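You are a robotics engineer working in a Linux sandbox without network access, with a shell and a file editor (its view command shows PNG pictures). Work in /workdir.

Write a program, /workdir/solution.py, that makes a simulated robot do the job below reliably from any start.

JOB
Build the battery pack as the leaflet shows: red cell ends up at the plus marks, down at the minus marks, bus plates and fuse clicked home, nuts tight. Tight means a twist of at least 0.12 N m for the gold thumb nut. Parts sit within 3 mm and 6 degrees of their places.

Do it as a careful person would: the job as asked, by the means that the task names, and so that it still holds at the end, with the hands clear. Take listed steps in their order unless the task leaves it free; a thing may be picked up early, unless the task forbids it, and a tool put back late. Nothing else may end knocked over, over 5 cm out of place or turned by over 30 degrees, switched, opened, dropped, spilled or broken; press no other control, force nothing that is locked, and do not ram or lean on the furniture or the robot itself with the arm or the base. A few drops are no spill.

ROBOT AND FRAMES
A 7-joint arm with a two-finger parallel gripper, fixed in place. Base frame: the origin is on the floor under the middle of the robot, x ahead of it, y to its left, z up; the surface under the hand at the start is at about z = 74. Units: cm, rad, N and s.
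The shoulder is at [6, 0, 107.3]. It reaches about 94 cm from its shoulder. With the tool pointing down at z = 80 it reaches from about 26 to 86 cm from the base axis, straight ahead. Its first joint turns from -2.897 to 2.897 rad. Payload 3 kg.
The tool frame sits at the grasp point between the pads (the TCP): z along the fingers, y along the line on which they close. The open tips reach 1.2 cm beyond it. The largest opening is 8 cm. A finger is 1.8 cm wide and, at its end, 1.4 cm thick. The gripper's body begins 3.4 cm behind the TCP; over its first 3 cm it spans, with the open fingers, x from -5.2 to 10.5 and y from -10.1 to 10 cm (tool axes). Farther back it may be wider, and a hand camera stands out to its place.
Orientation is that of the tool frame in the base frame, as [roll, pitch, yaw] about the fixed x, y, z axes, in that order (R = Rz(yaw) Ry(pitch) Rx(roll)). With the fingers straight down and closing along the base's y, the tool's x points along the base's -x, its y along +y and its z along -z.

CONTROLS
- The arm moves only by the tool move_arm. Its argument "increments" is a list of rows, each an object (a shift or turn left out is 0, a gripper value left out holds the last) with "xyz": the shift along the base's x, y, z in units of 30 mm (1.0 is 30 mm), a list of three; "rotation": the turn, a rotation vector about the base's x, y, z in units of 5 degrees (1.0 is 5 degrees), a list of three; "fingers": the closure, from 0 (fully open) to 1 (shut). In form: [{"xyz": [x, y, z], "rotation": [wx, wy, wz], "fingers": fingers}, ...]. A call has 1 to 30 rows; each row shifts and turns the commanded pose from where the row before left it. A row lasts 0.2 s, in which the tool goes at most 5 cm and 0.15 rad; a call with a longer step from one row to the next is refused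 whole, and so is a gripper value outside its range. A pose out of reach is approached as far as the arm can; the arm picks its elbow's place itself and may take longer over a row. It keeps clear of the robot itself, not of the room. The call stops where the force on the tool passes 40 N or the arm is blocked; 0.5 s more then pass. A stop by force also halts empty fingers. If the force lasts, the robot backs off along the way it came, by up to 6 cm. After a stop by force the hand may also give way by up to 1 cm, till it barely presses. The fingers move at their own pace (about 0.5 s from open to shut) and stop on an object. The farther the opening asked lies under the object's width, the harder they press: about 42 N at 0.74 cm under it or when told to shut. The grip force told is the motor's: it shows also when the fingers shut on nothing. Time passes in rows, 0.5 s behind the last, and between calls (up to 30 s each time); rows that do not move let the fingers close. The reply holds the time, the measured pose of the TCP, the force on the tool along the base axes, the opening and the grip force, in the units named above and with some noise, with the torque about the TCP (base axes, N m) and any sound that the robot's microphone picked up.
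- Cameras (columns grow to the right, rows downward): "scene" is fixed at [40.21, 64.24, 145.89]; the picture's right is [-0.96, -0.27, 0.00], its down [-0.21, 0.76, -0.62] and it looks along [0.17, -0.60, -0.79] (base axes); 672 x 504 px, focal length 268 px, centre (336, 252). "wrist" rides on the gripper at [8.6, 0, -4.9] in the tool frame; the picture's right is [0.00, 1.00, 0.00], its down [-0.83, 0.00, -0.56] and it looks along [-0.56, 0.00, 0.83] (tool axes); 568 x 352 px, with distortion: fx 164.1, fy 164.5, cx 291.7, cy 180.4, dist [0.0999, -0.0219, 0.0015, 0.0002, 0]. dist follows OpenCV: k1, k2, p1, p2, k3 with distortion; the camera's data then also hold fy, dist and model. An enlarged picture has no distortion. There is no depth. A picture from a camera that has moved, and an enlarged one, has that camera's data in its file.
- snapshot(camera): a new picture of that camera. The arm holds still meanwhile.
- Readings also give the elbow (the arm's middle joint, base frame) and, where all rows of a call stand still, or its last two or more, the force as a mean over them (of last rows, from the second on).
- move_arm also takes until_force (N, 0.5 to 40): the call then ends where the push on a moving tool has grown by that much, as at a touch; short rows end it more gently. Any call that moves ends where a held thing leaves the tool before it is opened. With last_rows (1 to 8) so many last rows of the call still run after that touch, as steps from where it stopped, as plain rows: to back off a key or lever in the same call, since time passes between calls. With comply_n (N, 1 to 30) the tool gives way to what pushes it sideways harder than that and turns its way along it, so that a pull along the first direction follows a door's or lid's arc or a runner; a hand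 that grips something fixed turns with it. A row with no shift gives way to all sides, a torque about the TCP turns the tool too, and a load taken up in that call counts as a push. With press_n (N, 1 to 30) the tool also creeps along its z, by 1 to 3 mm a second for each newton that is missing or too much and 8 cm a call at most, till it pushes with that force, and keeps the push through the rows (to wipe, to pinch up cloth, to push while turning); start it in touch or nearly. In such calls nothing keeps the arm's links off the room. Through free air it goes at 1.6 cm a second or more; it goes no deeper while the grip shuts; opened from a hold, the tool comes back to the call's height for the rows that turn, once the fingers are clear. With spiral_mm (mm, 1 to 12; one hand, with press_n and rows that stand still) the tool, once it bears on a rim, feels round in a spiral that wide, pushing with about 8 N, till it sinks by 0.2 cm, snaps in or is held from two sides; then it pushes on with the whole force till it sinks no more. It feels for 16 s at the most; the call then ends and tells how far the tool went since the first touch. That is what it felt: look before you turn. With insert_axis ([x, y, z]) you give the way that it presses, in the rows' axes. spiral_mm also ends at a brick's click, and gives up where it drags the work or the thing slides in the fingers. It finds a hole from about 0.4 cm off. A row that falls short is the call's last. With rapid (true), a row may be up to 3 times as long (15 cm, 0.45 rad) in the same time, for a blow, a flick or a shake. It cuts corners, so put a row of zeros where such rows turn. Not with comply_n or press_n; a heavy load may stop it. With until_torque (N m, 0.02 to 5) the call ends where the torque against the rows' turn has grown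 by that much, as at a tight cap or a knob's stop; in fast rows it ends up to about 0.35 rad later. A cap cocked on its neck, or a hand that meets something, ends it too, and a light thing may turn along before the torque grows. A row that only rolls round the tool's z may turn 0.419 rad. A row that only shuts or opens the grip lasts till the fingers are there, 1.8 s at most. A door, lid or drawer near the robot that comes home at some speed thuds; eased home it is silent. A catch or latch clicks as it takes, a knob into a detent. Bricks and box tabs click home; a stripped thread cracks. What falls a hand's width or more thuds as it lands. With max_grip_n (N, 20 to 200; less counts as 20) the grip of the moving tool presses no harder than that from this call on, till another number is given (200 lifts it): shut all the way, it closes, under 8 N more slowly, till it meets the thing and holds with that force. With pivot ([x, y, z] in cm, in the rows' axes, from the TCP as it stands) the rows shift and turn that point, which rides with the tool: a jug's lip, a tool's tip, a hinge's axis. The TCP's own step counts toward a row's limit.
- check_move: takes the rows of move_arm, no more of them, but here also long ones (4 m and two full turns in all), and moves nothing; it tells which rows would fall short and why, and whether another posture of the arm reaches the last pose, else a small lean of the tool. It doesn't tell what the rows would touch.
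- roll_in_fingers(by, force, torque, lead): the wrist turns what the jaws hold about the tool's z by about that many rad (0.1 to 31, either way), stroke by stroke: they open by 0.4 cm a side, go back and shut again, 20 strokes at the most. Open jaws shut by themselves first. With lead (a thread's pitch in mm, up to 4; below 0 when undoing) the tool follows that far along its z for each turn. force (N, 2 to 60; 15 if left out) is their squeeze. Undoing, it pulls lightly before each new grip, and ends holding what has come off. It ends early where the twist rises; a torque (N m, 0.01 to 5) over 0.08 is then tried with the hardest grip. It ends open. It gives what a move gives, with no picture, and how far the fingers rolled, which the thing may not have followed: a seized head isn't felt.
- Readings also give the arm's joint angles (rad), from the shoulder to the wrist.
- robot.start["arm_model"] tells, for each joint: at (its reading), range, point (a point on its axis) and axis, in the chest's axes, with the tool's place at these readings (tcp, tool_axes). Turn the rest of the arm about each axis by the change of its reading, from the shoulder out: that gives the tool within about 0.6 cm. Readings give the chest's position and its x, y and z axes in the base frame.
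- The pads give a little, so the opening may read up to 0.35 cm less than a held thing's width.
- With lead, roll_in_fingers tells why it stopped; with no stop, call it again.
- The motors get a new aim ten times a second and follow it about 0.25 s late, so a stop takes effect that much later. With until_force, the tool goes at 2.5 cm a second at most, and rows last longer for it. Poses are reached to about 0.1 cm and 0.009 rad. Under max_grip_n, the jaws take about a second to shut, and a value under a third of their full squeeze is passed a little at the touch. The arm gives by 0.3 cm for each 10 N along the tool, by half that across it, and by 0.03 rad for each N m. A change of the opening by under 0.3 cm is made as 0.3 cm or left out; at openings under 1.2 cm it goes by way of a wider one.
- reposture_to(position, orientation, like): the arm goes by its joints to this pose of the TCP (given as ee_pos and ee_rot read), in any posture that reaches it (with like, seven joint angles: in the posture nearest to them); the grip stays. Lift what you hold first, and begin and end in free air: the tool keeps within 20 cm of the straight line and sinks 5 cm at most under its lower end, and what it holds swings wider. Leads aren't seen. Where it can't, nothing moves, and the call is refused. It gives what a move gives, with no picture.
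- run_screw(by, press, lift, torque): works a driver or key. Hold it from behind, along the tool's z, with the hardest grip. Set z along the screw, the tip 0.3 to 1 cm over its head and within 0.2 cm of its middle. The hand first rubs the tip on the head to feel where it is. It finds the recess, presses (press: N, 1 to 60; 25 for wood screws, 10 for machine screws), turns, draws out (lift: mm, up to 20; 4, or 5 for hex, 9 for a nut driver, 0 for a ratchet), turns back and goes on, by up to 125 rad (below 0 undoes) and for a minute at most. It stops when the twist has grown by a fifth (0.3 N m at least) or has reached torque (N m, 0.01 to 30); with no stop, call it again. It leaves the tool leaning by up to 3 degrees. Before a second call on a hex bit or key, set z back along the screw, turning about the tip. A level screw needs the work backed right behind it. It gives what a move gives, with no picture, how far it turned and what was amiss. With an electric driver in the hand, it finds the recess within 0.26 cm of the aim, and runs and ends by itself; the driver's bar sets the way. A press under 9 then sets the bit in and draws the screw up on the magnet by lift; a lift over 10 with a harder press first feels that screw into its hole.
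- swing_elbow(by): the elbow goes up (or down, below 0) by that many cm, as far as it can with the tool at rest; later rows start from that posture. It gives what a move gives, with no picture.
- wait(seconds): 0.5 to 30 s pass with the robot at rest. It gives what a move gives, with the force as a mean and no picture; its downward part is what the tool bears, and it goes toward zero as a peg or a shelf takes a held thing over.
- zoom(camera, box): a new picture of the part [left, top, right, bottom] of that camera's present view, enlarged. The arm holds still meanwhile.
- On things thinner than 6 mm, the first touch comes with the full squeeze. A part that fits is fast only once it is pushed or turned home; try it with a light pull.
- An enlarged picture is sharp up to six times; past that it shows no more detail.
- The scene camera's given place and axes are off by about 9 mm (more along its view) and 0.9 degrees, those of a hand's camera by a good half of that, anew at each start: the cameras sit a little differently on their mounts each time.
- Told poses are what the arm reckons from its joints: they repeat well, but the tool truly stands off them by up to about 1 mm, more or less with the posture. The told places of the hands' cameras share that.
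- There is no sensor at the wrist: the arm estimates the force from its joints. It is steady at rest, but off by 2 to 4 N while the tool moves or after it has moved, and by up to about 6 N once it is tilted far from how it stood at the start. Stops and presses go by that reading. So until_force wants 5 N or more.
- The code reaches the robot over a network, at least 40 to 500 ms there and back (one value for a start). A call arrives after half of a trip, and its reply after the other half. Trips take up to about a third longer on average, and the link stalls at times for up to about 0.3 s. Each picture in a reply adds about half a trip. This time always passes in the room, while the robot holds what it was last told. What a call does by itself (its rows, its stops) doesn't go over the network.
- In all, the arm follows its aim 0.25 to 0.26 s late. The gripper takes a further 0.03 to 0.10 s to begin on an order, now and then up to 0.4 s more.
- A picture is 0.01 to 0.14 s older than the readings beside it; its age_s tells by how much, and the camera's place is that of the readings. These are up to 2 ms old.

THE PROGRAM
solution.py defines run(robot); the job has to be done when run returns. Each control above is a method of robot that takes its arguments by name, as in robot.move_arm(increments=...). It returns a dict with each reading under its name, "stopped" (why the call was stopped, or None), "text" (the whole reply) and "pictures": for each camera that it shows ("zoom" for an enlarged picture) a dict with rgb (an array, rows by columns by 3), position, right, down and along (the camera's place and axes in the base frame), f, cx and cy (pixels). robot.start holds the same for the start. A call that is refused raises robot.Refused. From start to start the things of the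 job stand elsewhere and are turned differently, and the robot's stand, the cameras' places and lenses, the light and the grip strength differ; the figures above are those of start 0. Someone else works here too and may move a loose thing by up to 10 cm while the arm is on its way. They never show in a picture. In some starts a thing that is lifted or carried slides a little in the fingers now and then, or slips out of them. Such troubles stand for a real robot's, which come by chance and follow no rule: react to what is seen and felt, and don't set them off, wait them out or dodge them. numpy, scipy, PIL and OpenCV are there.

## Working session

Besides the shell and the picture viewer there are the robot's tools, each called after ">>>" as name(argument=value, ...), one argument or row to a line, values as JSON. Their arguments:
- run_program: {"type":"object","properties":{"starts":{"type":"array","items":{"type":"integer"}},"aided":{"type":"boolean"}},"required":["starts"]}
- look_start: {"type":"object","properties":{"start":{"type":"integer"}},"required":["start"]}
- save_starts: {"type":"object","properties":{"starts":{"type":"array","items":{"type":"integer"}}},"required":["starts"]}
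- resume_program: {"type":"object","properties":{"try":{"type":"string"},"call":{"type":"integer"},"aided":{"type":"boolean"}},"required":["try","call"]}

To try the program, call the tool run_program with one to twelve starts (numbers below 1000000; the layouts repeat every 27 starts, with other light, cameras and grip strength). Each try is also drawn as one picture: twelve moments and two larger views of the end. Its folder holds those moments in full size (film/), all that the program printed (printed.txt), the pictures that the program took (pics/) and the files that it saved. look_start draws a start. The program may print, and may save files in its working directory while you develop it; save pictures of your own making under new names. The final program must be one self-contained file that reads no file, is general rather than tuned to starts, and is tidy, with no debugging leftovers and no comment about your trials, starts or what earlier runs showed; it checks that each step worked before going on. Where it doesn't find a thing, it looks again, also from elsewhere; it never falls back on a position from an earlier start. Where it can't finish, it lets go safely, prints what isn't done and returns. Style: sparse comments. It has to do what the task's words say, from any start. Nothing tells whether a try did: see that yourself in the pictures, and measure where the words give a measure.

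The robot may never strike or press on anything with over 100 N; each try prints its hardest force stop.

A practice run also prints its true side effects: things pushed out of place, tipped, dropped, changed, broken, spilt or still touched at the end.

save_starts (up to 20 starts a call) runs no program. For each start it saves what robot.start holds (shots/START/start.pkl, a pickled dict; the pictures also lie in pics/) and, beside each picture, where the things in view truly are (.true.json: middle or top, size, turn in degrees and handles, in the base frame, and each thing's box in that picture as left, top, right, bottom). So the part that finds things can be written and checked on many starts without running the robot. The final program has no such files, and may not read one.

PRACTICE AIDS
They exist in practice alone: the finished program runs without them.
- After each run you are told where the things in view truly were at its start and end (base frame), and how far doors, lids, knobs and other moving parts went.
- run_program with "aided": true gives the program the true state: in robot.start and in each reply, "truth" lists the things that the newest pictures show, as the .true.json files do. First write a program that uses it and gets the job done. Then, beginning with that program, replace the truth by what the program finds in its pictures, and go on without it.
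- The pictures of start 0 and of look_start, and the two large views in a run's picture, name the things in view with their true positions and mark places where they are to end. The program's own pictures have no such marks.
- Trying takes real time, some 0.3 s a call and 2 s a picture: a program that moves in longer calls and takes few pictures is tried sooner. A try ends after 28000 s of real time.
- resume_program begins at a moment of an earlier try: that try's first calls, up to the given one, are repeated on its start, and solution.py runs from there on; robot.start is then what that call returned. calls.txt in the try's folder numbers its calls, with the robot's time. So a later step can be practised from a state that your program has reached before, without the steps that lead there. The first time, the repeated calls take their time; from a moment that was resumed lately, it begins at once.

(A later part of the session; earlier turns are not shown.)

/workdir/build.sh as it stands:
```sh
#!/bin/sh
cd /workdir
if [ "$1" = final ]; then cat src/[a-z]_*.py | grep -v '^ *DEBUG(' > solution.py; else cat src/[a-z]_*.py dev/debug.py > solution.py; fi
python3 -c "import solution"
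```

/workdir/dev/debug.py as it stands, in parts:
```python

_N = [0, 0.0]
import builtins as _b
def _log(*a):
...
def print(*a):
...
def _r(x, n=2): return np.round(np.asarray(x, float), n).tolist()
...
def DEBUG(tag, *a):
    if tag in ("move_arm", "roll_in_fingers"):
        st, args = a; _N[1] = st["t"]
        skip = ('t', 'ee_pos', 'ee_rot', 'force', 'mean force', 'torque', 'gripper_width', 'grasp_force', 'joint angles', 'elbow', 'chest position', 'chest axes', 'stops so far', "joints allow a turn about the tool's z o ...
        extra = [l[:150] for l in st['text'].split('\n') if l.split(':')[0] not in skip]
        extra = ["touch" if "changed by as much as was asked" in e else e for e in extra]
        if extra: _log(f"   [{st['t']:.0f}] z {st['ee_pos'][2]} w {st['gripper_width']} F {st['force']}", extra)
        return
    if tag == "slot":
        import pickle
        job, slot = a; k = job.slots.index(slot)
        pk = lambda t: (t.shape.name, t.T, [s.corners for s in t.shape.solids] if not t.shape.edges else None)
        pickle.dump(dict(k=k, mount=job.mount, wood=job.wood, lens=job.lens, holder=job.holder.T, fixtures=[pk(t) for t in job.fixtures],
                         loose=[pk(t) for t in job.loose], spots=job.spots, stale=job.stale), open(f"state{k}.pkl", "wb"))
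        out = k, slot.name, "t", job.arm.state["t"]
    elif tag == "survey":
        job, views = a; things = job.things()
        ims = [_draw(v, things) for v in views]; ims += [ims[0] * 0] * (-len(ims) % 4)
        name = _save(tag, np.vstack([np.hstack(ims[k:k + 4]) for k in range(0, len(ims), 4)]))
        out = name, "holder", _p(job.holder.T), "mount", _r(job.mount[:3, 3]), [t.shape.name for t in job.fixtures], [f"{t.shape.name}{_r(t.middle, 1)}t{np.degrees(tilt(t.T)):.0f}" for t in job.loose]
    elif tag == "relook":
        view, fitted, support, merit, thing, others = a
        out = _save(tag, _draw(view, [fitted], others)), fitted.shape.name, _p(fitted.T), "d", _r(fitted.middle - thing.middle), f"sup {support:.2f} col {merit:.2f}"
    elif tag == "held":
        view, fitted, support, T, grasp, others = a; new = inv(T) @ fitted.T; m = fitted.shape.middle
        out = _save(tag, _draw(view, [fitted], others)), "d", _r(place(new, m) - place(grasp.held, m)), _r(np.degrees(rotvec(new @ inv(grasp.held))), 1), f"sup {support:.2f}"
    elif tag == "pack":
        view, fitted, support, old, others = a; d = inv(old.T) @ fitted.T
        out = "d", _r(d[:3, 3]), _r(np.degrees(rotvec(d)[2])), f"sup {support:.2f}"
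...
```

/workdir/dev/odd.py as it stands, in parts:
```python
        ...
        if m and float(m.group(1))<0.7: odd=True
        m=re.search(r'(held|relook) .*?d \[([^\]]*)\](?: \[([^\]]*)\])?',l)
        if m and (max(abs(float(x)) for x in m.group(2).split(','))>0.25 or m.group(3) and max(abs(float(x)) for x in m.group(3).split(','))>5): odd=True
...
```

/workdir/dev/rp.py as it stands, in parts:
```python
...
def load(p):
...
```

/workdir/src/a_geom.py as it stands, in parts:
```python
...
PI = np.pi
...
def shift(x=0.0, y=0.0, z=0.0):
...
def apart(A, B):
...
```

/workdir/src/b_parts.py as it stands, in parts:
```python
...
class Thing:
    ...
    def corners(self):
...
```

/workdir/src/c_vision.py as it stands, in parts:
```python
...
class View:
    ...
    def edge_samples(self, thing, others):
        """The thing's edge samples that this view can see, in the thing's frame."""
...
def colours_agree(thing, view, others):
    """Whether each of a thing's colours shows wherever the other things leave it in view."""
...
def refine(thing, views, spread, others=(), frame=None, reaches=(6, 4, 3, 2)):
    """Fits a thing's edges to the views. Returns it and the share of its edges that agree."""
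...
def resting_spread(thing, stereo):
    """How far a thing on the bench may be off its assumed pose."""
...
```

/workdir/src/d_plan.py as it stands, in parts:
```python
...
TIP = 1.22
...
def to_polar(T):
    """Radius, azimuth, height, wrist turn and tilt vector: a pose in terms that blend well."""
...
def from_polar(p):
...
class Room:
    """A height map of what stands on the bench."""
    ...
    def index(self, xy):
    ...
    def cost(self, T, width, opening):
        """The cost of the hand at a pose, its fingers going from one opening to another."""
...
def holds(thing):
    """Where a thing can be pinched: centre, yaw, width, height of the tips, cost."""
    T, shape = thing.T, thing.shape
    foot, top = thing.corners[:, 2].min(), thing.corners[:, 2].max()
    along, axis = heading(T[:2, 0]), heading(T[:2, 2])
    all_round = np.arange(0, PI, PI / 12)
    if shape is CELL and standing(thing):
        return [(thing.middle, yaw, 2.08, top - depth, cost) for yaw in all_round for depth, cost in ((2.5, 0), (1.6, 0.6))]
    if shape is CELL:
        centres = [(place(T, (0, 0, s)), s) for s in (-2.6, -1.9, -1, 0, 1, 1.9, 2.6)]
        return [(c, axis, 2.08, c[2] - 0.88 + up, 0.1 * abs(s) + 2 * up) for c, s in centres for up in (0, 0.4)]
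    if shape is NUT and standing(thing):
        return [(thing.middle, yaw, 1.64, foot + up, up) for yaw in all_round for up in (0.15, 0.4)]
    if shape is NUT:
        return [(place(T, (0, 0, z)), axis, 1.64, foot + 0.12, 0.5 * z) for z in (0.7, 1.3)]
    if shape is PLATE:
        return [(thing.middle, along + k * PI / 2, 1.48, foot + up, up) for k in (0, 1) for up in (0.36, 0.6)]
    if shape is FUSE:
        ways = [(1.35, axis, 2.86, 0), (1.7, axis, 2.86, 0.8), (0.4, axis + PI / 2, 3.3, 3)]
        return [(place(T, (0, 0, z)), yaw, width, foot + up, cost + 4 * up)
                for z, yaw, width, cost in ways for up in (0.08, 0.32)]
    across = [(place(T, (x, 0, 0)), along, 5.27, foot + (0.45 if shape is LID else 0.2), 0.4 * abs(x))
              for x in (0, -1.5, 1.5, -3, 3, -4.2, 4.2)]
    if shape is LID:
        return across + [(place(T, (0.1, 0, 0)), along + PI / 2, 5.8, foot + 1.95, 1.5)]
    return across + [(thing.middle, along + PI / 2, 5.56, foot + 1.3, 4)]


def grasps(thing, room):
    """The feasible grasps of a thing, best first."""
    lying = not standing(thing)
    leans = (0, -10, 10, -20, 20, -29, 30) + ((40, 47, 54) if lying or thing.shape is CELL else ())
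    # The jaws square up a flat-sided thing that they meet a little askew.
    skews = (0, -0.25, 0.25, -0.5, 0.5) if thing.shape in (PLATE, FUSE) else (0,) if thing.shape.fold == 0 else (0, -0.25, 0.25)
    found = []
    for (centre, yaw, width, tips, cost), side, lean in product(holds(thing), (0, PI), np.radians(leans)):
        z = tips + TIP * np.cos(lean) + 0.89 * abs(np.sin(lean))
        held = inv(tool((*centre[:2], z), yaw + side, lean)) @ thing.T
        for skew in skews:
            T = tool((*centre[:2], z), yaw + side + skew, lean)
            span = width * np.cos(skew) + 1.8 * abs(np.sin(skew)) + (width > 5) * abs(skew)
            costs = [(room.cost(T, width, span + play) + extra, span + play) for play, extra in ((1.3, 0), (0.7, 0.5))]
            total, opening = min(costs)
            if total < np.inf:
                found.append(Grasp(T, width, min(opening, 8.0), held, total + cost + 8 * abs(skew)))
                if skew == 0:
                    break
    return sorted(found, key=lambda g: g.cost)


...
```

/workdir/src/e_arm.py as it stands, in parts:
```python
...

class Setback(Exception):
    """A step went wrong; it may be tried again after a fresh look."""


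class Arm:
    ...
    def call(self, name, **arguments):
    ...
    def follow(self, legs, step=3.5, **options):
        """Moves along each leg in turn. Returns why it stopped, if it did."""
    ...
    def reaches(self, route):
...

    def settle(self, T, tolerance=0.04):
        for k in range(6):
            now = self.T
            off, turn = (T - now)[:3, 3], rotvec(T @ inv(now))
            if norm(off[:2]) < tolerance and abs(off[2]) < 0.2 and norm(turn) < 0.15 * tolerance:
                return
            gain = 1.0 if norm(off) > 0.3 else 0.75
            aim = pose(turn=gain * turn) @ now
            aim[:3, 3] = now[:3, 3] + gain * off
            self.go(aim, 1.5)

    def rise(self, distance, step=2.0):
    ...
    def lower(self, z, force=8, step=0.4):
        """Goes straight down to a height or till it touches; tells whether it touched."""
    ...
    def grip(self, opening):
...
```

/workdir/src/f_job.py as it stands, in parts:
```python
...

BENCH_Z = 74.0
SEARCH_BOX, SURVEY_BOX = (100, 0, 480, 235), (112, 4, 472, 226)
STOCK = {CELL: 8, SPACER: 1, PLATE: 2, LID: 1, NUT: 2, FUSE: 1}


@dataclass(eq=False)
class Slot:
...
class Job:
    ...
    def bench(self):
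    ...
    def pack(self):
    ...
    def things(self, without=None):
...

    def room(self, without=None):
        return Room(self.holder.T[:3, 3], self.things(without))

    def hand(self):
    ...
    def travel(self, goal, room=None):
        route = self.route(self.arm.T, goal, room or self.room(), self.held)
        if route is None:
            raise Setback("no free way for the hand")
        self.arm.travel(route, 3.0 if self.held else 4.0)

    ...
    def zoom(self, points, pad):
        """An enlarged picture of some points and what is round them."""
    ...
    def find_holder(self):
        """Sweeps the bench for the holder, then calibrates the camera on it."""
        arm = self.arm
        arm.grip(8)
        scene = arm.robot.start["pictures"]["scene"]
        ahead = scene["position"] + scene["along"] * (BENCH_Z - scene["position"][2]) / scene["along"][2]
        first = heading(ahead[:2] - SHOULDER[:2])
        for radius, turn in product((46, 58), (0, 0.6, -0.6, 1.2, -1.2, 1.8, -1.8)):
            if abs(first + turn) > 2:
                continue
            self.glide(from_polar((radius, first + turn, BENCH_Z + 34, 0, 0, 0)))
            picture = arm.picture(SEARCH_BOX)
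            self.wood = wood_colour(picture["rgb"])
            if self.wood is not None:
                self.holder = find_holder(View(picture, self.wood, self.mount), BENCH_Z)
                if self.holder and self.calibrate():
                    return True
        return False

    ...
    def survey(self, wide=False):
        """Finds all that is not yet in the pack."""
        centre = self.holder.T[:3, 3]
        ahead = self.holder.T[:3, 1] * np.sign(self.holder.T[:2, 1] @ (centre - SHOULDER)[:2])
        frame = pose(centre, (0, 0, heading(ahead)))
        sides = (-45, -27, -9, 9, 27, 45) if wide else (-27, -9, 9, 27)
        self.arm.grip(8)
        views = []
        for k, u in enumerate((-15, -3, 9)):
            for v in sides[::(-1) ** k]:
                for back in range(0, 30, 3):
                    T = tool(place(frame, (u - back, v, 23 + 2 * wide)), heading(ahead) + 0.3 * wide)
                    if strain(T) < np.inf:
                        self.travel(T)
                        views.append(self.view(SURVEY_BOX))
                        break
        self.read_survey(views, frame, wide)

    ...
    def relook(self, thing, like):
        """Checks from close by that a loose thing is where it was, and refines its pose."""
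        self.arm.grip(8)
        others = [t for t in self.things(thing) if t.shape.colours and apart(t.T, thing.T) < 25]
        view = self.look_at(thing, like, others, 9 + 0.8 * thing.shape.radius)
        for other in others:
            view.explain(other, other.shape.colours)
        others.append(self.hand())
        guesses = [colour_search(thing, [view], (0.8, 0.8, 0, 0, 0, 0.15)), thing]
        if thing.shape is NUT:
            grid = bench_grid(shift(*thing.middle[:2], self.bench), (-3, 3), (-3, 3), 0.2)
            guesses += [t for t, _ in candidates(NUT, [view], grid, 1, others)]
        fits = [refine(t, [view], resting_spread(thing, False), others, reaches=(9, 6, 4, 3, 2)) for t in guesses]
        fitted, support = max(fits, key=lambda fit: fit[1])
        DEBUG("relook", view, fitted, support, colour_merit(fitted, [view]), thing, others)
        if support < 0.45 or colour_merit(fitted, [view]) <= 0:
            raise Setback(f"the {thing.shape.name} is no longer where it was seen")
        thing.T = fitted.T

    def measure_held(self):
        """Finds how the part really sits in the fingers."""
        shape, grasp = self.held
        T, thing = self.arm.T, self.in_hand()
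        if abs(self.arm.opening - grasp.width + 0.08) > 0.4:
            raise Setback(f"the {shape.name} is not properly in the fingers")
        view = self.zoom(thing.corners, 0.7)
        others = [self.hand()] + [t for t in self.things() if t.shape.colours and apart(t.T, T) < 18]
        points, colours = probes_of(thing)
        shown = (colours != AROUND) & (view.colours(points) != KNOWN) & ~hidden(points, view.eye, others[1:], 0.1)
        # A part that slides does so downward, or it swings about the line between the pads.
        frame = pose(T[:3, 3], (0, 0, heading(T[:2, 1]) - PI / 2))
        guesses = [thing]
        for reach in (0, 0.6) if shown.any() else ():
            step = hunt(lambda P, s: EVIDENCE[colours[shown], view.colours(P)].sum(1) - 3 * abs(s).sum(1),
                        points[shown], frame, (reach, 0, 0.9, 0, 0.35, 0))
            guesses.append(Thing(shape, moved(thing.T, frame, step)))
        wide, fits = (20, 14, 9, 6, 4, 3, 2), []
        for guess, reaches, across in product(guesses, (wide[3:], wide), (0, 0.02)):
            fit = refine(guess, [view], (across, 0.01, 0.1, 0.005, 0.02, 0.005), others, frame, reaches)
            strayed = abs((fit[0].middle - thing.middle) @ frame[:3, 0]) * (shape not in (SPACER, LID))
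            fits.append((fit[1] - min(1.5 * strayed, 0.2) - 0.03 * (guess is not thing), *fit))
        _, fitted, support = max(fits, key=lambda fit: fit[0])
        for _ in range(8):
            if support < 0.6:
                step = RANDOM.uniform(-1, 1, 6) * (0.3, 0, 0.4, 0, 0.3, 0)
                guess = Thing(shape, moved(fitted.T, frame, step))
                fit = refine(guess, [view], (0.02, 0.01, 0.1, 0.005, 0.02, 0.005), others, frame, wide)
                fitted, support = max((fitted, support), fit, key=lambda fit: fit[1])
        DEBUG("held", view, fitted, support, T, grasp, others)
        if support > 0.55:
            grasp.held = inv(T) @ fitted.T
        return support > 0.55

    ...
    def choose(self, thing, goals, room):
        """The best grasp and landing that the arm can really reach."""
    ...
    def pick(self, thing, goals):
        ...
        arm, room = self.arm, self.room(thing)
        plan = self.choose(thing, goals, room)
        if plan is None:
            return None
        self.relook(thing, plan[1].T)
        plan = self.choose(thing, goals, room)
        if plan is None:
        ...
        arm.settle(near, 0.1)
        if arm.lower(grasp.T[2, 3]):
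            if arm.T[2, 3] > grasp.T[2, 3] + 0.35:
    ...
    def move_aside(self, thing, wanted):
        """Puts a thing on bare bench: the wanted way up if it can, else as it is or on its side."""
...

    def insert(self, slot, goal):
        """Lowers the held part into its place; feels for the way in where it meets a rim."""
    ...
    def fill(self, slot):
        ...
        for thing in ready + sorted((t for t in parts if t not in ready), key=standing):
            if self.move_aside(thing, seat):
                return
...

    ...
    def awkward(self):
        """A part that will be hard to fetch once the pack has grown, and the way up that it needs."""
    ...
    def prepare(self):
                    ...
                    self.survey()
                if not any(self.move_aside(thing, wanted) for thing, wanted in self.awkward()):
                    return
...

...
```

```bash
cd /workdir; python3 - <<'E'
p='src/d_plan.py'; s=open(p).read()
s=s.replace('''        return [(c, axis, 2.08, c[2] - 0.88 + up, 0.1 * abs(s) + 2 * up) for c, s in centres for up in (0, 0.4)]
''','''        across = [(c, axis, 2.08, c[2] - 0.88 + up, 0.1 * abs(s) + 2 * up) for c, s in centres for up in (0, 0.4)]
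        return across + [(thing.middle, axis + PI / 2, 7.0, foot + up, 4 + up) for up in (0.3, 0.7)]
''')
s=s.replace('''for play, extra in ((1.3, 0), (0.7, 0.5))]''','''for play, extra in PLAYS]''')
s=s.replace('''def grasps(thing, room):''','''PLAYS = (1.3, 0), (0.7, 0.5), (0.35, 1.5)       # how much wider than a part the fingers open, and the cost


def grasps(thing, room):''')
open(p,'w').write(s)

p='src/e_arm.py'; s=open(p).read()
s=s.replace('''    def settle(self''','''    def straighten(self):
        """Brings the arm back to its plain posture, high over the bench."""
        self.follow([[self.T, shift(z=max(HIGH - self.T[2, 3], 0.1)) @ self.T]])
        azimuth = to_polar(self.T)[1]
        T = from_polar((45, azimuth, HIGH, 0, 0, 0))
        try:
            self.call("reposture_to", position=T[:3, 3].tolist(), like=[azimuth, *PLAIN],
                      orientation=Rotation.from_matrix(T[:3, :3]).as_euler("xyz").tolist())
        except self.robot.Refused as refusal:
            print(refusal)

    @property
    def twisted(self):
        return abs(self.state["joint angles"][2]) > 0.7

    def settle(self''')
s=s.replace('''class Setback''','''BENCH_Z = 74.0
HIGH = BENCH_Z + 34
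PLAIN = -0.3, 0, 2.4, 0, 1.05, 0        # the joints after the first, with the elbow up and the fingers down


class Setback''')
open(p,'w').write(s)

p='src/f_job.py'; s=open(p).read()
s=s.replace("BENCH_Z = 74.0\nSEARCH","SEARCH").replace("BENCH_Z + 34, 0, 0, 0","HIGH, 0, 0, 0")
s=s.replace('''        route = self.route(self.arm.T, goal, room or self.room(), self.held)
        if route is None:
''','''        room = room or self.room()
        route = self.route(self.arm.T, goal, room, self.held)
        if route and not self.held and not self.arm.reaches(route):
            self.arm.straighten()
            route = self.route(self.arm.T, goal, room, None)
        if route is None:
''')
a=s.index("        plan = self.choose(thing, goals, room)\n        if plan is None:\n            return None\n        self.relook"); b=s.index("        if arm.lower(grasp.T[2, 3]):")
s=s[:a]+'''        if arm.twisted:
            arm.straighten()
        plan = self.choose(thing, goals, room)
        for _ in range(2):
            if plan:
                self.relook(thing, plan[1].T)
                plan = self.choose(thing, goals, room)
            if plan is None:
                return None
            _, grasp, _, goal = plan
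            DEBUG("plan", thing, plan)
            near = shift(z=max(thing.corners[:, 2].max() - grasp.T[2, 3] + TIP + 0.3, 0) + 0.7) @ grasp.T
            arm.grip(grasp.opening)
            self.travel(near, room)
            arm.settle(near, 0.1)
            if self.still_there(thing):
                break
            arm.rise(3)
        else:
            raise Setback(f"the {thing.shape.name} is not between the fingers")
'''+s[b:]
s=s.replace('''    def measure_held(self):''','''    def still_there(self, thing):
        """A last look at a thing from just above it."""
        view = self.zoom(thing.corners, 0.7)
        others = [self.hand()] + self.neighbours(thing)
        if len(view.edge_samples(thing, others)) < 25:
            return True
        fitted, support = refine(thing, [view], resting_spread(thing, False), others, reaches=(16, 10, 6, 4, 3, 2))
        DEBUG("near", view, fitted, support, colours_agree(thing, view, others), thing, others)
        return apart(fitted.T, thing.T) < 0.4 and support > 0.35 and (support > 0.6 or colours_agree(thing, view, others))

    def measure_held(self):''')
s=s.replace("others = [t for t in self.things(thing) if t.shape.colours and apart(t.T, thing.T) < 25]","others = self.neighbours(thing)")
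s=s.replace("others = [self.hand()] + [t for t in self.things() if t.shape.colours and apart(t.T, T) < 18]","others = [self.hand()] + self.neighbours(thing)")
s=s.replace('''    def room(self, without''','''    def neighbours(self, thing):
        return [t for t in self.things(thing) if t.shape.colours and apart(t.T, thing.T) < 22]

    def room(self, without''')
s=s.replace('''    def insert(self''','''    def blockers(self, thing):
        """The fewest loose things that stand in the way of grasping a thing."""
        centre = self.holder.T[:3, 3]
        rooms = [(t, Room(centre, [t])) for t in self.neighbours(thing) if t in self.loose]
        options = [(grasp.cost, [t for t, room in rooms if room.cost(grasp.T, grasp.width, grasp.opening) == np.inf])
                   for grasp in grasps(thing, Room(centre, self.pack() + self.fixtures))[:40]]
        return min(options, key=lambda o: o[0] + 3 * len(o[1]), default=(0, []))[1]

    def free(self, thing, wanted, depth=2):
        """Moves a thing aside, or else one that is in the way of it."""
        return self.move_aside(thing, wanted) or depth and any(self.free(t, t.T, depth - 1) for t in self.blockers(thing))

    def insert(self''')
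s=s.replace("            if self.move_aside(thing, seat):","            if self.free(thing, seat):")
s=s.replace("any(self.move_aside(thing, wanted) for thing, wanted in self.awkward())","any(self.free(thing, wanted) for thing, wanted in self.awkward())")
s=s.replace('''        for _ in range(8):
            try:
                if self.stale:
                    self.survey()
                if not any''','''        for _ in range(12):
            try:
                if self.stale:
                    self.survey()
                if not any''')
s=s.replace('''        self.arm.grip(8)
        views = []
        for k, u''','''        if self.arm.twisted:
            self.arm.straighten()
        self.arm.grip(8)
        views = []
        for k, u''')
open(p,'w').write(s)

p='dev/debug.py'; s=open(p).read()
s=s.replace('''elif tag == "relook":''','''elif tag in ("relook", "near"):''')
s=s.replace('''out = k, slot.name, "t", job''','''out = k, slot.name, _r(job.arm.state["joint angles"], 1), "t", job''')
s=s.replace('''if tag in ("move_arm", "roll_in_fingers"):
        st, args = a; _N[1] = st["t"]''','''if tag in ("move_arm", "roll_in_fingers", "reposture_to"):
        st, args = a; _N[1] = st["t"]; _N[2] = min(_N[2], st["elbow"][2])
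        if tag == "reposture_to": _log("   [ reposture", st["joint angles"], "lowest elbow", _N[2])''').replace("_N = [0, 0.0]","_N = [0, 0.0, 999]")
open(p,'w').write(s)
E
sed -i 's/(held|relook) \.\*?d/(held|relook|near) .*? d/; s/(held|relook|near) \.\*? d/(held|relook|near) .*?\\bd/' dev/odd.py; grep -n "held|" dev/odd.py; ./build.sh; grep -rn "joint angles\|joint_angles" runs/00[1-9]*/printed.txt | head -2 | cut -c1-300; python3 -c "
import pickle; print(pickle.load(open('shots/1/start.pkl','rb')).keys())"; cd dev; python3 t_plan.py 8 9 | cut -c1-200
```

```text
8:        m=re.search(r'(held|relook|near) .*?\bd \[([^\]]*)\](?: \[([^\]]*)\])?',l)
runs/003_start1/printed.txt:9:joint angles: [0.084, 0.012, 0.005, 2.377, -0.073, 0.405, 0.155]
runs/005_start1/printed.txt:10:joint angles: [0.115, 0.084, 0.024, 2.367, -0.003, 0.689, 0.14]
dict_keys(['stopped', 'text', 't', 'ee_pos', 'ee_rot', 'force', 'torque', 'gripper_width', 'grasp_force', 'joint angles', 'elbow', 'chest position', 'chest axes', 'pictures', 'arm_model'])
[0] 8 5 AWK cell[-10.   3.] g29 rest0 3.2/4.2 | AWK cell[-10.   6.] g36 rest0 0.4/1.6 | 0.0/1.7 | 2.0/5.9 L-29* | red-u - | red-u - | 0.0/0.7 | 1.4/5.2 L-10* | 0.0/3.7* | 0.9/4.8 L-10* | spac 0.2/0.9 
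[0] 9 7 AWK cell[-10.   3.] g0 | 0.0/3.2* | 0.6/1.3 | 0.5/0.8 L-10 | red-u - | 0.0/0.7 | 0.8/4.4* | 0.0/3.7* | 0.6/4.3* | spac 0.2/0.9 | bus  0.6/1.3 | bus  0.5/1.2 | lid 1.2/1.9 | nut  0.2/0.9* | nut
```

>>> run_program(
  starts=[8,9,0,5],
)

```text
start 8: the program ran to its end; ended at 844 s after 618 calls; force stops 0; side effects: none; picture: runs/016_start8/film.png
truly, at the start (base frame, cm): lithium cell middle [62.3, 26.3, 77.5], turned -49.0 degrees; lithium cell middle [73.6, 17.0, 75.4], turned -152.0 degrees; lithium cell middle [73.3, 28.5, 77.9], turned 90.0 degrees; lithium cell middle [68.5, 23.7, 77.9], turned 90.0 degrees; lithium cell middle [83.7, 36.5, 77.5], turned 93.0 degrees; lithium cell middle [77.5, 17.2, 75.0], turned 0.0 degrees; lithium cell middle [78.1, 28.5, 77.9], turned 90.0 degrees; lithium cell middle [82.9, 23.7, 77.9], turned 90.0 degrees; grey cell spacer middle [64.6, -18.0, 75.0], turned -64.0 degrees; blue pack lid middle [76.0, -14.5, 75.7], turned -96.0 degrees; copper bus plate middle [84.1, 14.4, 74.6], turned -60.0 degrees; copper bus plate middle [87.1, 2.1, 74.6], turned -96.0 degrees; gold thumb nut middle [80.4, 2.7, 74.6], turned -59.0 degrees; gold thumb nut middle [87.3, -3.6, 74.6], turned 118.0 degrees; orange fuse middle [84.3, -16.6, 74.4], turned -9.0 degrees
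truly, at the end (base frame, cm): lithium cell middle [62.4, 26.4, 77.5], turned -50.0 degrees; lithium cell middle [72.3, 10.8, 78.4], turned 5.0 degrees; lithium cell middle [73.3, 28.5, 77.9], turned 90.0 degrees; lithium cell middle [68.5, 23.7, 77.9], turned 90.0 degrees; lithium cell middle [72.3, 5.8, 78.4], turned 18.0 degrees; lithium cell middle [69.8, 10.8, 78.4], turned 11.0 degrees; lithium cell middle [78.1, 28.5, 77.9], turned 90.0 degrees; lithium cell middle [82.9, 23.7, 77.9], turned 90.0 degrees; grey cell spacer middle [64.6, -18.0, 75.0], turned -64.0 degrees; blue pack lid middle [76.0, -14.5, 75.7], turned -96.0 degrees; copper bus plate middle [84.1, 14.4, 74.6], turned -60.0 degrees; copper bus plate middle [87.1, 2.1, 74.6], turned -96.0 degrees; gold thumb nut middle [80.4, 2.7, 74.6], turned -59.0 degrees; gold thumb nut middle [87.3, -3.6, 74.6], turned 118.0 degrees; orange fuse middle [84.3, -16.6, 74.4], turned -9.0 degrees; cell holder middle [71.0, 7.0, 79.4], turned -90.0 degrees
[177] something is in the way of the cell
[182] the arm fell short
[328] red-up cell at (-3.75, -1.25): the cell is no longer where it was seen
[451] red-up cell at (1.25, -1.25): no way to take hold of a cell
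[496] red-up cell at (1.25, -1.25): no way to take hold of a cell
[550] red-up cell at (1.25, -1.25): no way to take hold of a cell
[606] red-up cell at (1.25, -1.25): no way to take hold of a cell
[660] red-up cell at (1.25, -1.25): no way to take hold of a cell
[715] red-up cell at (1.25, -1.25): no way to take hold of a cell
[769] red-up cell at (1.25, -1.25): no way to take hold of a cell
[824] red-up cell at (1.25, -1.25): no way to take hold of a cell
[844] Not done: red-up cell at (1.25, -1.25); red-down cell at (-1.25, 1.25); red-down cell at (-1.25, -1.25); red-down cell at (3.75, 1.25); red-down cell at (3.75, -1.25); spacer; bus plate 1; bus plate 2; lid; nut 1; nut 2; fuse

start 9: the program ran to its end; ended at 1285 s after 697 calls; force stops 0; side effects: none; picture: runs/016_start9/film.png
truly, at the start (base frame, cm): lithium cell middle [19.6, 55.2, 77.5], turned -96.0 degrees; lithium cell middle [29.4, 60.5, 75.3], turned -104.0 degrees; lithium cell middle [21.1, 68.4, 77.9], turned 135.0 degrees; lithium cell middle [21.1, 61.7, 77.9], turned 135.0 degrees; lithium cell middle [27.9, 75.2, 77.9], turned 135.0 degrees; lithium cell middle [27.9, 68.4, 77.9], turned 135.0 degrees; lithium cell middle [24.5, 71.8, 77.9], turned 135.0 degrees; lithium cell middle [31.3, 71.8, 77.9], turned 135.0 degrees; grey cell spacer middle [55.1, 37.3, 75.0], turned 143.0 degrees; blue pack lid middle [32.2, 38.1, 75.7], turned 180.0 degrees; copper bus plate middle [38.0, 66.8, 74.6], turned -77.0 degrees; copper bus plate middle [42.3, 60.6, 74.6], turned -146.0 degrees; gold thumb nut middle [48.4, 45.0, 74.6], turned -74.0 degrees; gold thumb nut middle [51.6, 59.1, 74.6], turned -8.0 degrees; orange fuse middle [62.8, 45.3, 74.4], turned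 45.0 degrees; cell holder middle [34.7, 51.6, 79.4], turned -45.0 degrees
truly, at the end (base frame, cm): lithium cell middle [34.7, 49.8, 78.4], turned 89.0 degrees; lithium cell middle [31.1, 53.3, 78.4], turned 104.0 degrees; lithium cell middle [36.5, 48.0, 78.4], turned 148.0 degrees; lithium cell middle [32.9, 51.5, 78.4], turned 123.0 degrees; grey cell spacer middle [34.6, 51.5, 81.6], turned 135.0 degrees; blue pack lid middle [34.7, 51.5, 83.5], turned -46.0 degrees; gold thumb nut middle [30.3, 56.0, 84.1], turned -175.0 degrees; gold thumb nut middle [39.0, 47.2, 84.1], turned -10.0 degrees; orange fuse middle [34.0, 52.3, 85.3], turned 134.0 degrees; cell holder middle [34.7, 51.6, 79.4], turned -45.0 degrees; battery pack leaflet middle [62.4, 70.4, 87.3], turned -54.0 degrees
[157] the cell has turned too far in the fingers
[434] red-down cell at (-1.25, -1.25): the part left the fingers
[1284] The pack is built.

start 0: the program ran to its end; ended at 1614 s after 851 calls; force stops 0; side effects: none; picture: runs/016_start0/film.png
truly, at the start (base frame, cm): lithium cell middle [42.9, 27.5, 77.5], turned -176.0 degrees; lithium cell middle [58.3, 28.7, 77.9], turned 90.0 degrees; lithium cell middle [58.3, 33.5, 77.9], turned 90.0 degrees; lithium cell middle [53.5, 28.7, 77.9], turned 90.0 degrees; lithium cell middle [82.4, 29.6, 77.5], turned 132.0 degrees; lithium cell middle [63.1, 28.7, 77.9], turned 90.0 degrees; lithium cell middle [63.1, 33.5, 77.9], turned 90.0 degrees; lithium cell middle [67.9, 28.7, 77.9], turned 90.0 degrees; grey cell spacer middle [41.5, -5.9, 75.0], turned 172.0 degrees; blue pack lid middle [66.7, -11.7, 75.7], turned -36.0 degrees; copper bus plate middle [66.4, 19.2, 74.6], turned -126.0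 degrees; copper bus plate middle [67.3, 12.0, 74.6], turned -83.0 degrees; gold thumb nut middle [63.3, -1.9, 74.6], turned -164.0 degrees; gold thumb nut middle [73.1, 12.5, 74.6], turned 178.0 degrees; orange fuse middle [65.1, 5.0, 74.4], turned -124.0 degrees; cell holder middle [56.0, 12.0, 79.4], turned -90.0 degrees
truly, at the end (base frame, cm): lithium cell middle [54.7, 8.2, 78.4], turned -81.0 degrees; lithium cell middle [54.7, 10.6, 78.4], turned 147.0 degrees; lithium cell middle [54.6, 15.7, 78.4], turned 57.0 degrees; lithium cell middle [54.7, 13.2, 78.4], turned 77.0 degrees; grey cell spacer middle [55.9, 12.0, 81.6], turned -90.0 degrees; blue pack lid middle [55.9, 11.9, 83.5], turned -90.0 degrees; gold thumb nut middle [56.0, 5.7, 84.1], turned -160.0 degrees; gold thumb nut middle [55.9, 18.1, 84.1], turned 169.0 degrees; orange fuse middle [55.9, 12.8, 85.3], turned 90.0 degrees; cell holder middle [56.0, 11.9, 79.4], turned -90.0 degrees; battery pack leaflet middle [87.6, 2.1, 87.3], turned -96.0 degrees
[399] red-down cell at (3.75, 1.25): the part left the fingers
[534] red-down cell at (3.75, -1.25): the part left the fingers
[710] red-down cell at (3.75, -1.25): the part left the fingers
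[1613] The pack is built.

start 5: the program ran to its end; ended at 1299 s after 663 calls; force stops 0; side effects: none; picture: runs/016_start5/film.png
truly, at the start (base frame, cm): lithium cell middle [16.8, 66.1, 77.5], turned -33.0 degrees; lithium cell middle [31.5, 58.0, 77.9], turned 135.0 degrees; lithium cell middle [28.1, 61.4, 77.9], turned 135.0 degrees; lithium cell middle [28.1, 54.6, 77.9], turned 135.0 degrees; lithium cell middle [47.7, 74.5, 77.5], turned -161.0 degrees; lithium cell middle [40.2, 59.0, 77.5], turned -144.0 degrees; lithium cell middle [31.5, 64.8, 77.9], turned 135.0 degrees; lithium cell middle [38.3, 64.8, 77.9], turned 135.0 degrees; grey cell spacer middle [36.6, 25.3, 75.0], turned 107.0 degrees; blue pack lid middle [58.1, 34.9, 75.7], turned -27.0 degrees; copper bus plate middle [45.8, 61.4, 74.6], turned -164.0 degrees; copper bus plate middle [46.3, 52.0, 74.6], turned -41.0 degrees; gold thumb nut middle [52.1, 47.0, 74.6], turned -43.0 degrees; gold thumb nut middle [56.8, 52.9, 74.6], turned -32.0 degrees; orange fuse middle [62.1, 49.2, 74.4], turned -60.0 degrees; cell holder middle [41.7, 44.5, 79.4], turned -45.0 degrees
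truly, at the end (base frame, cm): lithium cell middle [41.7, 42.8, 78.4], turned -93.0 degrees; lithium cell middle [38.2, 46.4, 78.4], turned 103.0 degrees; lithium cell middle [43.5, 41.1, 78.4], turned 166.0 degrees; lithium cell middle [40.0, 44.6, 78.4], turned 122.0 degrees; grey cell spacer middle [41.7, 44.6, 81.6], turned 135.0 degrees; blue pack lid middle [41.7, 44.6, 83.5], turned -45.0 degrees; gold thumb nut middle [37.3, 49.0, 84.1], turned -168.0 degrees; gold thumb nut middle [46.1, 40.2, 84.1], turned -52.0 degrees; orange fuse middle [40.9, 45.3, 85.3], turned 135.0 degrees; cell holder middle [41.7, 44.6, 79.4], turned -45.0 degrees; battery pack leaflet middle [72.8, 58.7, 87.3], turned -41.0 degrees
[193] red-up cell at (1.25, 1.25): the fingers met something above the cell
[1156] fuse: the arm fell short
[1164] the arm fell short
[1299] The pack is built.
```

```bash
cd /workdir; python3 dev/odd.py 016
```

```text
== 016_start0
[87] survey d001 [jig, leaflet, leaflet, tray, fuse stand] cell:8 lid:1 fuse:1 bus plate:2 spacer:1 nut:2
   [ reposture [0.227, -0.302, 0.012, 2.374, 0.002, 1.066, -0.003] lowest elbow 114.81
   [399] z 89.89 w 0.0 F [0.1, 1.4, -0.6] ['stopped in row 6: the held thing left the tool; the commanded pose is now the measured one']
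!!! red-down cell at (3.75, 1.25): the part left the fingers
[406] part d035 [-0.02, -0.03, -0.0] sup 0.25 tilt 179.5 False
[463] survey d038 [jig, tray, fuse stand, leaflet] cell:2 lid:1 bus plate:2 fuse:1 spacer:1 nut:2
[528] near d045 cell [60.58, 27.27, 76.09] yaw 87.8 tilt 83.3 d [0.02, -0.09, 0.0] sup 0.66 col 0.00
   [534] z 78.48 w 0.0 F [-1.3, 2.4, 0.4] ['stopped in row 6: the held thing left the tool; the commanded pose is now the measured one']
!!! red-down cell at (3.75, -1.25): the part left the fingers
[583] survey d046 [jig, tray, fuse stand, leaflet, leaflet] cell:1 lid:1 bus plate:2 fuse:1 spacer:1 nut:2
[605] near d048 cell [60.59, 27.66, 76.06] yaw 86.1 tilt 81.9 d [0.03, 0.06, 0.0] sup 0.69 col 0.00
[664] held d055 d [0.16, -0.19, -0.73] [2.0, -6.1, 2.8] sup 0.61
   [710] z 91.16 w 0.0 F [0.7, 2.8, -0.4] ['heard: thud', 'stopped in row 12: the held thing left the tool; the commanded pose is now the measured one']
!!! red-down cell at (3.75, -1.25): the part left the fingers
[718] part d061 [-0.01, 0.02, -0.0] sup 0.39 tilt 179.6 False
[774] survey d064 [jig, tray, fuse stand, leaflet, leaflet] cell:1 lid:1 bus plate:2 fuse:1 spacer:1 nut:2
   [ reposture [0.661, -0.302, 0.03, 2.375, 0.014, 1.065, -0.007] lowest elbow 114.81
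[904] blocked 2.57
   [908] z 82.03 w 5.2 F [0.0, 1.7, -0.4] ['the tool went since the first touch: [-0.05, 0.09, -2.5]', 'stopped in row 3: it sank and bears again, or is held from two sides; the commanded pose is now the measur
   [ reposture [0.239, -0.3, 0.002, 2.374, 0.002, 1.066, -0.003] lowest elbow 114.81
   [1285] z 84.82 w 2.58 F [-0.3, 3.2, 0.0] ['fingers rolled: 3.264', 'strokes: 6', 'stopped: the twist at the wrist rose to the torque asked for']
[1521] held d106 d [0.0, 0.01, -0.08] [-0.1, 0.8, -0.2] sup 0.69
[1548] plan cost 2.6/5.3 w 2.86 open 4.2 [54.6, -19.3, 75.6] turn 24 lean 30 -> [54.7, 13.0, 87.1] turn -15 lean -60
[1554] near d109 fuse [52.93, -19.37, 74.48] yaw 1.2 tilt 90.0 d [0.04, -0.0, 0.0] sup 0.67 col 1.00
[1568] held d111 d [0.03, 0.0, -0.04] [0.4, 2.1, -0.0] sup 0.65
[1576] blocked 1.2
   [1586] z 87.44 w 2.82 F [1.4, 2.2, 0.4] ['out of reach, approached as far as the arm can: row 3 (row 3: joint 2, 5 at its end (1 is at the shoulder); short by 0.0 cm and 0.0 rad)', 'the tool went since the f
!!! The pack is built.
== 016_start5
[80] survey d001 [jig, leaflet, leaflet, tray, fuse stand] cell:8 lid:1 bus plate:2 fuse:1 spacer:1 nut:2
[191] near d013 cell [47.65, 74.48, 77.53] yaw 0.0 tilt 0.0 d [-0.03, -0.11, 0.0] sup 0.69 col 1.00
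!!! red-up cell at (1.25, 1.25): the fingers met something above the cell
[238] survey d014 [jig, tray, fuse stand, leaflet] cell:6 lid:1 bus plate:2 fuse:1 spacer:1 nut:2
   [ reposture [1.213, -0.302, 0.037, 2.372, 0.016, 1.068, -0.01] lowest elbow 110.4
[268] near d016 cell [47.61, 74.43, 77.53] yaw 2.7 tilt 0.0 d [-0.04, -0.1, 0.0] sup 0.69 col 1.00
[559] blocked 0.64
   [568] z 83.82 w 1.46 F [0.9, 2.3, 1.3] ['the tool went since the first touch: [0.17, -0.18, 0.02]', 'stopped in row 3: it sank and bears again, or is held from two sides; the commanded pose is now the measur
   [ reposture [0.883, -0.3, 0.017, 2.372, 0.002, 1.072, -0.002] lowest elbow 109.91
[708] blocked 0.92
   [725] z 85.24 w 1.66 F [5.6, -1.4, 6.6] ['the tool went since the first touch: [-0.19, 0.24, -0.53]']
   [918] z 84.91 w 2.57 F [0.9, 0.3, -0.3] ['fingers rolled: 6.877', 'strokes: 7']
   [929] z 84.92 w 2.57 F [2.3, 0.8, 0.7] ['fingers rolled: 0.035', 'strokes: 2', 'stopped: the twist at the wrist rose to the torque asked for']
[1139] plan cost 2.4/5.1 w 2.86 open 4.2 [60.9, 48.5, 75.6] turn 168 lean 30 -> [40.2, 44.4, 87.0] turn -8 lean -61
[1144] near d077 fuse [62.38, 49.37, 74.51] yaw -149.9 tilt 91.1 d [-0.04, -0.02, 0.0] sup 0.61 col 1.00
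   [1146] z 75.88 w 4.19 F [0.5, 1.5, 0.5] ['the forearm leant on something, up to 25 N']
   [1156] z 91.17 w 2.81 F [1.3, 1.4, -0.4] ['out of reach, approached as far as the arm can: row 9 (row 9: joint 6 at its end (1 is at the shoulder); short by 0.6 cm and 0.087 rad)']
!!! fuse: the arm fell short
!!! the arm fell short
   [1170] z 91.05 w 7.99 F [1.8, 1.5, 0.0] ['out of reach, approached as far as the arm can: row 2 (row 2: joint 1, 7 at its end (1 is at the shoulder); short by 1.4 cm and 0.0 rad)']
   [ reposture [1.093, -0.3, -0.003, 2.372, 0.002, 1.07, -0.002] lowest elbow 109.91
[1179] part d079 [0.0, -0.0, 0.04] sup 0.27 tilt 0.1 False
[1227] survey d082 [jig, tray, fuse stand, leaflet] fuse:1
[1267] blocked 0.94
   [1277] z 87.12 w 2.84 F [-0.8, -1.8, 2.1] ['the tool went since the first touch: [-0.06, 0.31, -0.35]', 'stopped in row 3: it sank and bears again, or is held from two sides; the commanded pose is now the me
!!! The pack is built.
== 016_start8
[74] survey d001 [jig, leaflet, tray, fuse stand] cell:7 lid:1 bus plate:2 fuse:1 spacer:1 nut:2
[162] near d011 cell [55.47, 16.67, 75.03] yaw -90.7 tilt 90.0 d [0.04, 0.06, 0.0] sup 0.54 col 1.00
!!! something is in the way of the cell
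!!! the arm fell short
[222] survey d014 [jig, tray, fuse stand, leaflet] cell:7 lid:1 bus plate:2 fuse:1 spacer:1 nut:2
[244] near d016 cell [55.61, 0.71, 75.06] yaw 179.8 tilt 90.2 d [0.11, 0.04, 0.0] sup 0.67 col 0.00
   [ reposture [-0.194, -0.298, 0.019, 2.37, 0.002, 1.07, -0.005] lowest elbow 110.61
[328] relook d024 cell [52.11, -9.21, 77.49] yaw -83.7 tilt 0.0 d [-0.22, -0.53, 0.0] sup 0.37 col 0.81
!!! red-up cell at (-3.75, -1.25): the cell is no longer where it was seen
[363] survey d025 [jig, tray, fuse stand, leaflet] cell:6 lid:1 bus plate:2 fuse:1 spacer:1 nut:2
!!! red-up cell at (1.25, -1.25): no way to take hold of a cell
!!! Not done: red-up cell at (1.25, -1.25); red-down cell at (-1.25, 1.25); red-down cell at (-1.25, -1.25); red-down cell at (3.75, 1.25); red-down cell at (3.75, -1.25); spacer; bus plate 1; bus plate 2; lid;
== 016_start9
[80] survey d001 [jig, leaflet, tray, fuse stand] cell:8 lid:1 bus plate:2 fuse:1 spacer:1 nut:2
[142] near d007 cell [14.89, 45.42, 75.09] yaw -135.2 tilt 90.0 d [-0.0, 0.07, 0.0] sup 0.61 col 1.00
[157] held d009 d [-0.09, 0.16, 0.1] [-1.6, -5.3, -2.8] sup 0.67
!!! the cell has turned too far in the fingers
   [ reposture [1.375, -0.297, 0.012, 2.368, 0.003, 1.073, 0.002] lowest elbow 123.11
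[214] survey d010 [jig, tray, fuse stand, leaflet] cell:8 lid:1 bus plate:2 fuse:1 spacer:1 nut:2
   [434] z 83.11 w 0.0 F [0.4, -1.4, -0.4] ['stopped in row 6: the held thing left the tool; the commanded pose is now the measured one']
!!! red-down cell at (-1.25, -1.25): the part left the fingers
[477] survey d038 [jig, tray, fuse stand, leaflet, leaflet] cell:3 lid:1 bus plate:2 fuse:1 spacer:1 nut:2
   [1026] z 84.88 w 2.58 F [-1.1, -0.8, 0.1] ['fingers rolled: 4.014', 'strokes: 5', 'stopped: the twist at the wrist rose to the torque asked for']
[1225] plan cost 4.4/6.9 w 2.86 open 4.5 [63.7, 44.4, 75.6] turn -97 lean 40 -> [33.2, 51.5, 87.1] turn -18 lean -51
[1232] near d088 fuse [62.6, 45.58, 74.51] yaw -44.1 tilt 91.4 d [0.08, 0.01, 0.0] sup 0.68 col 1.00
[1245] held d090 d [0.01, -0.03, 0.37] [-0.7, -11.5, 0.7] sup 0.97
!!! The pack is built.
```

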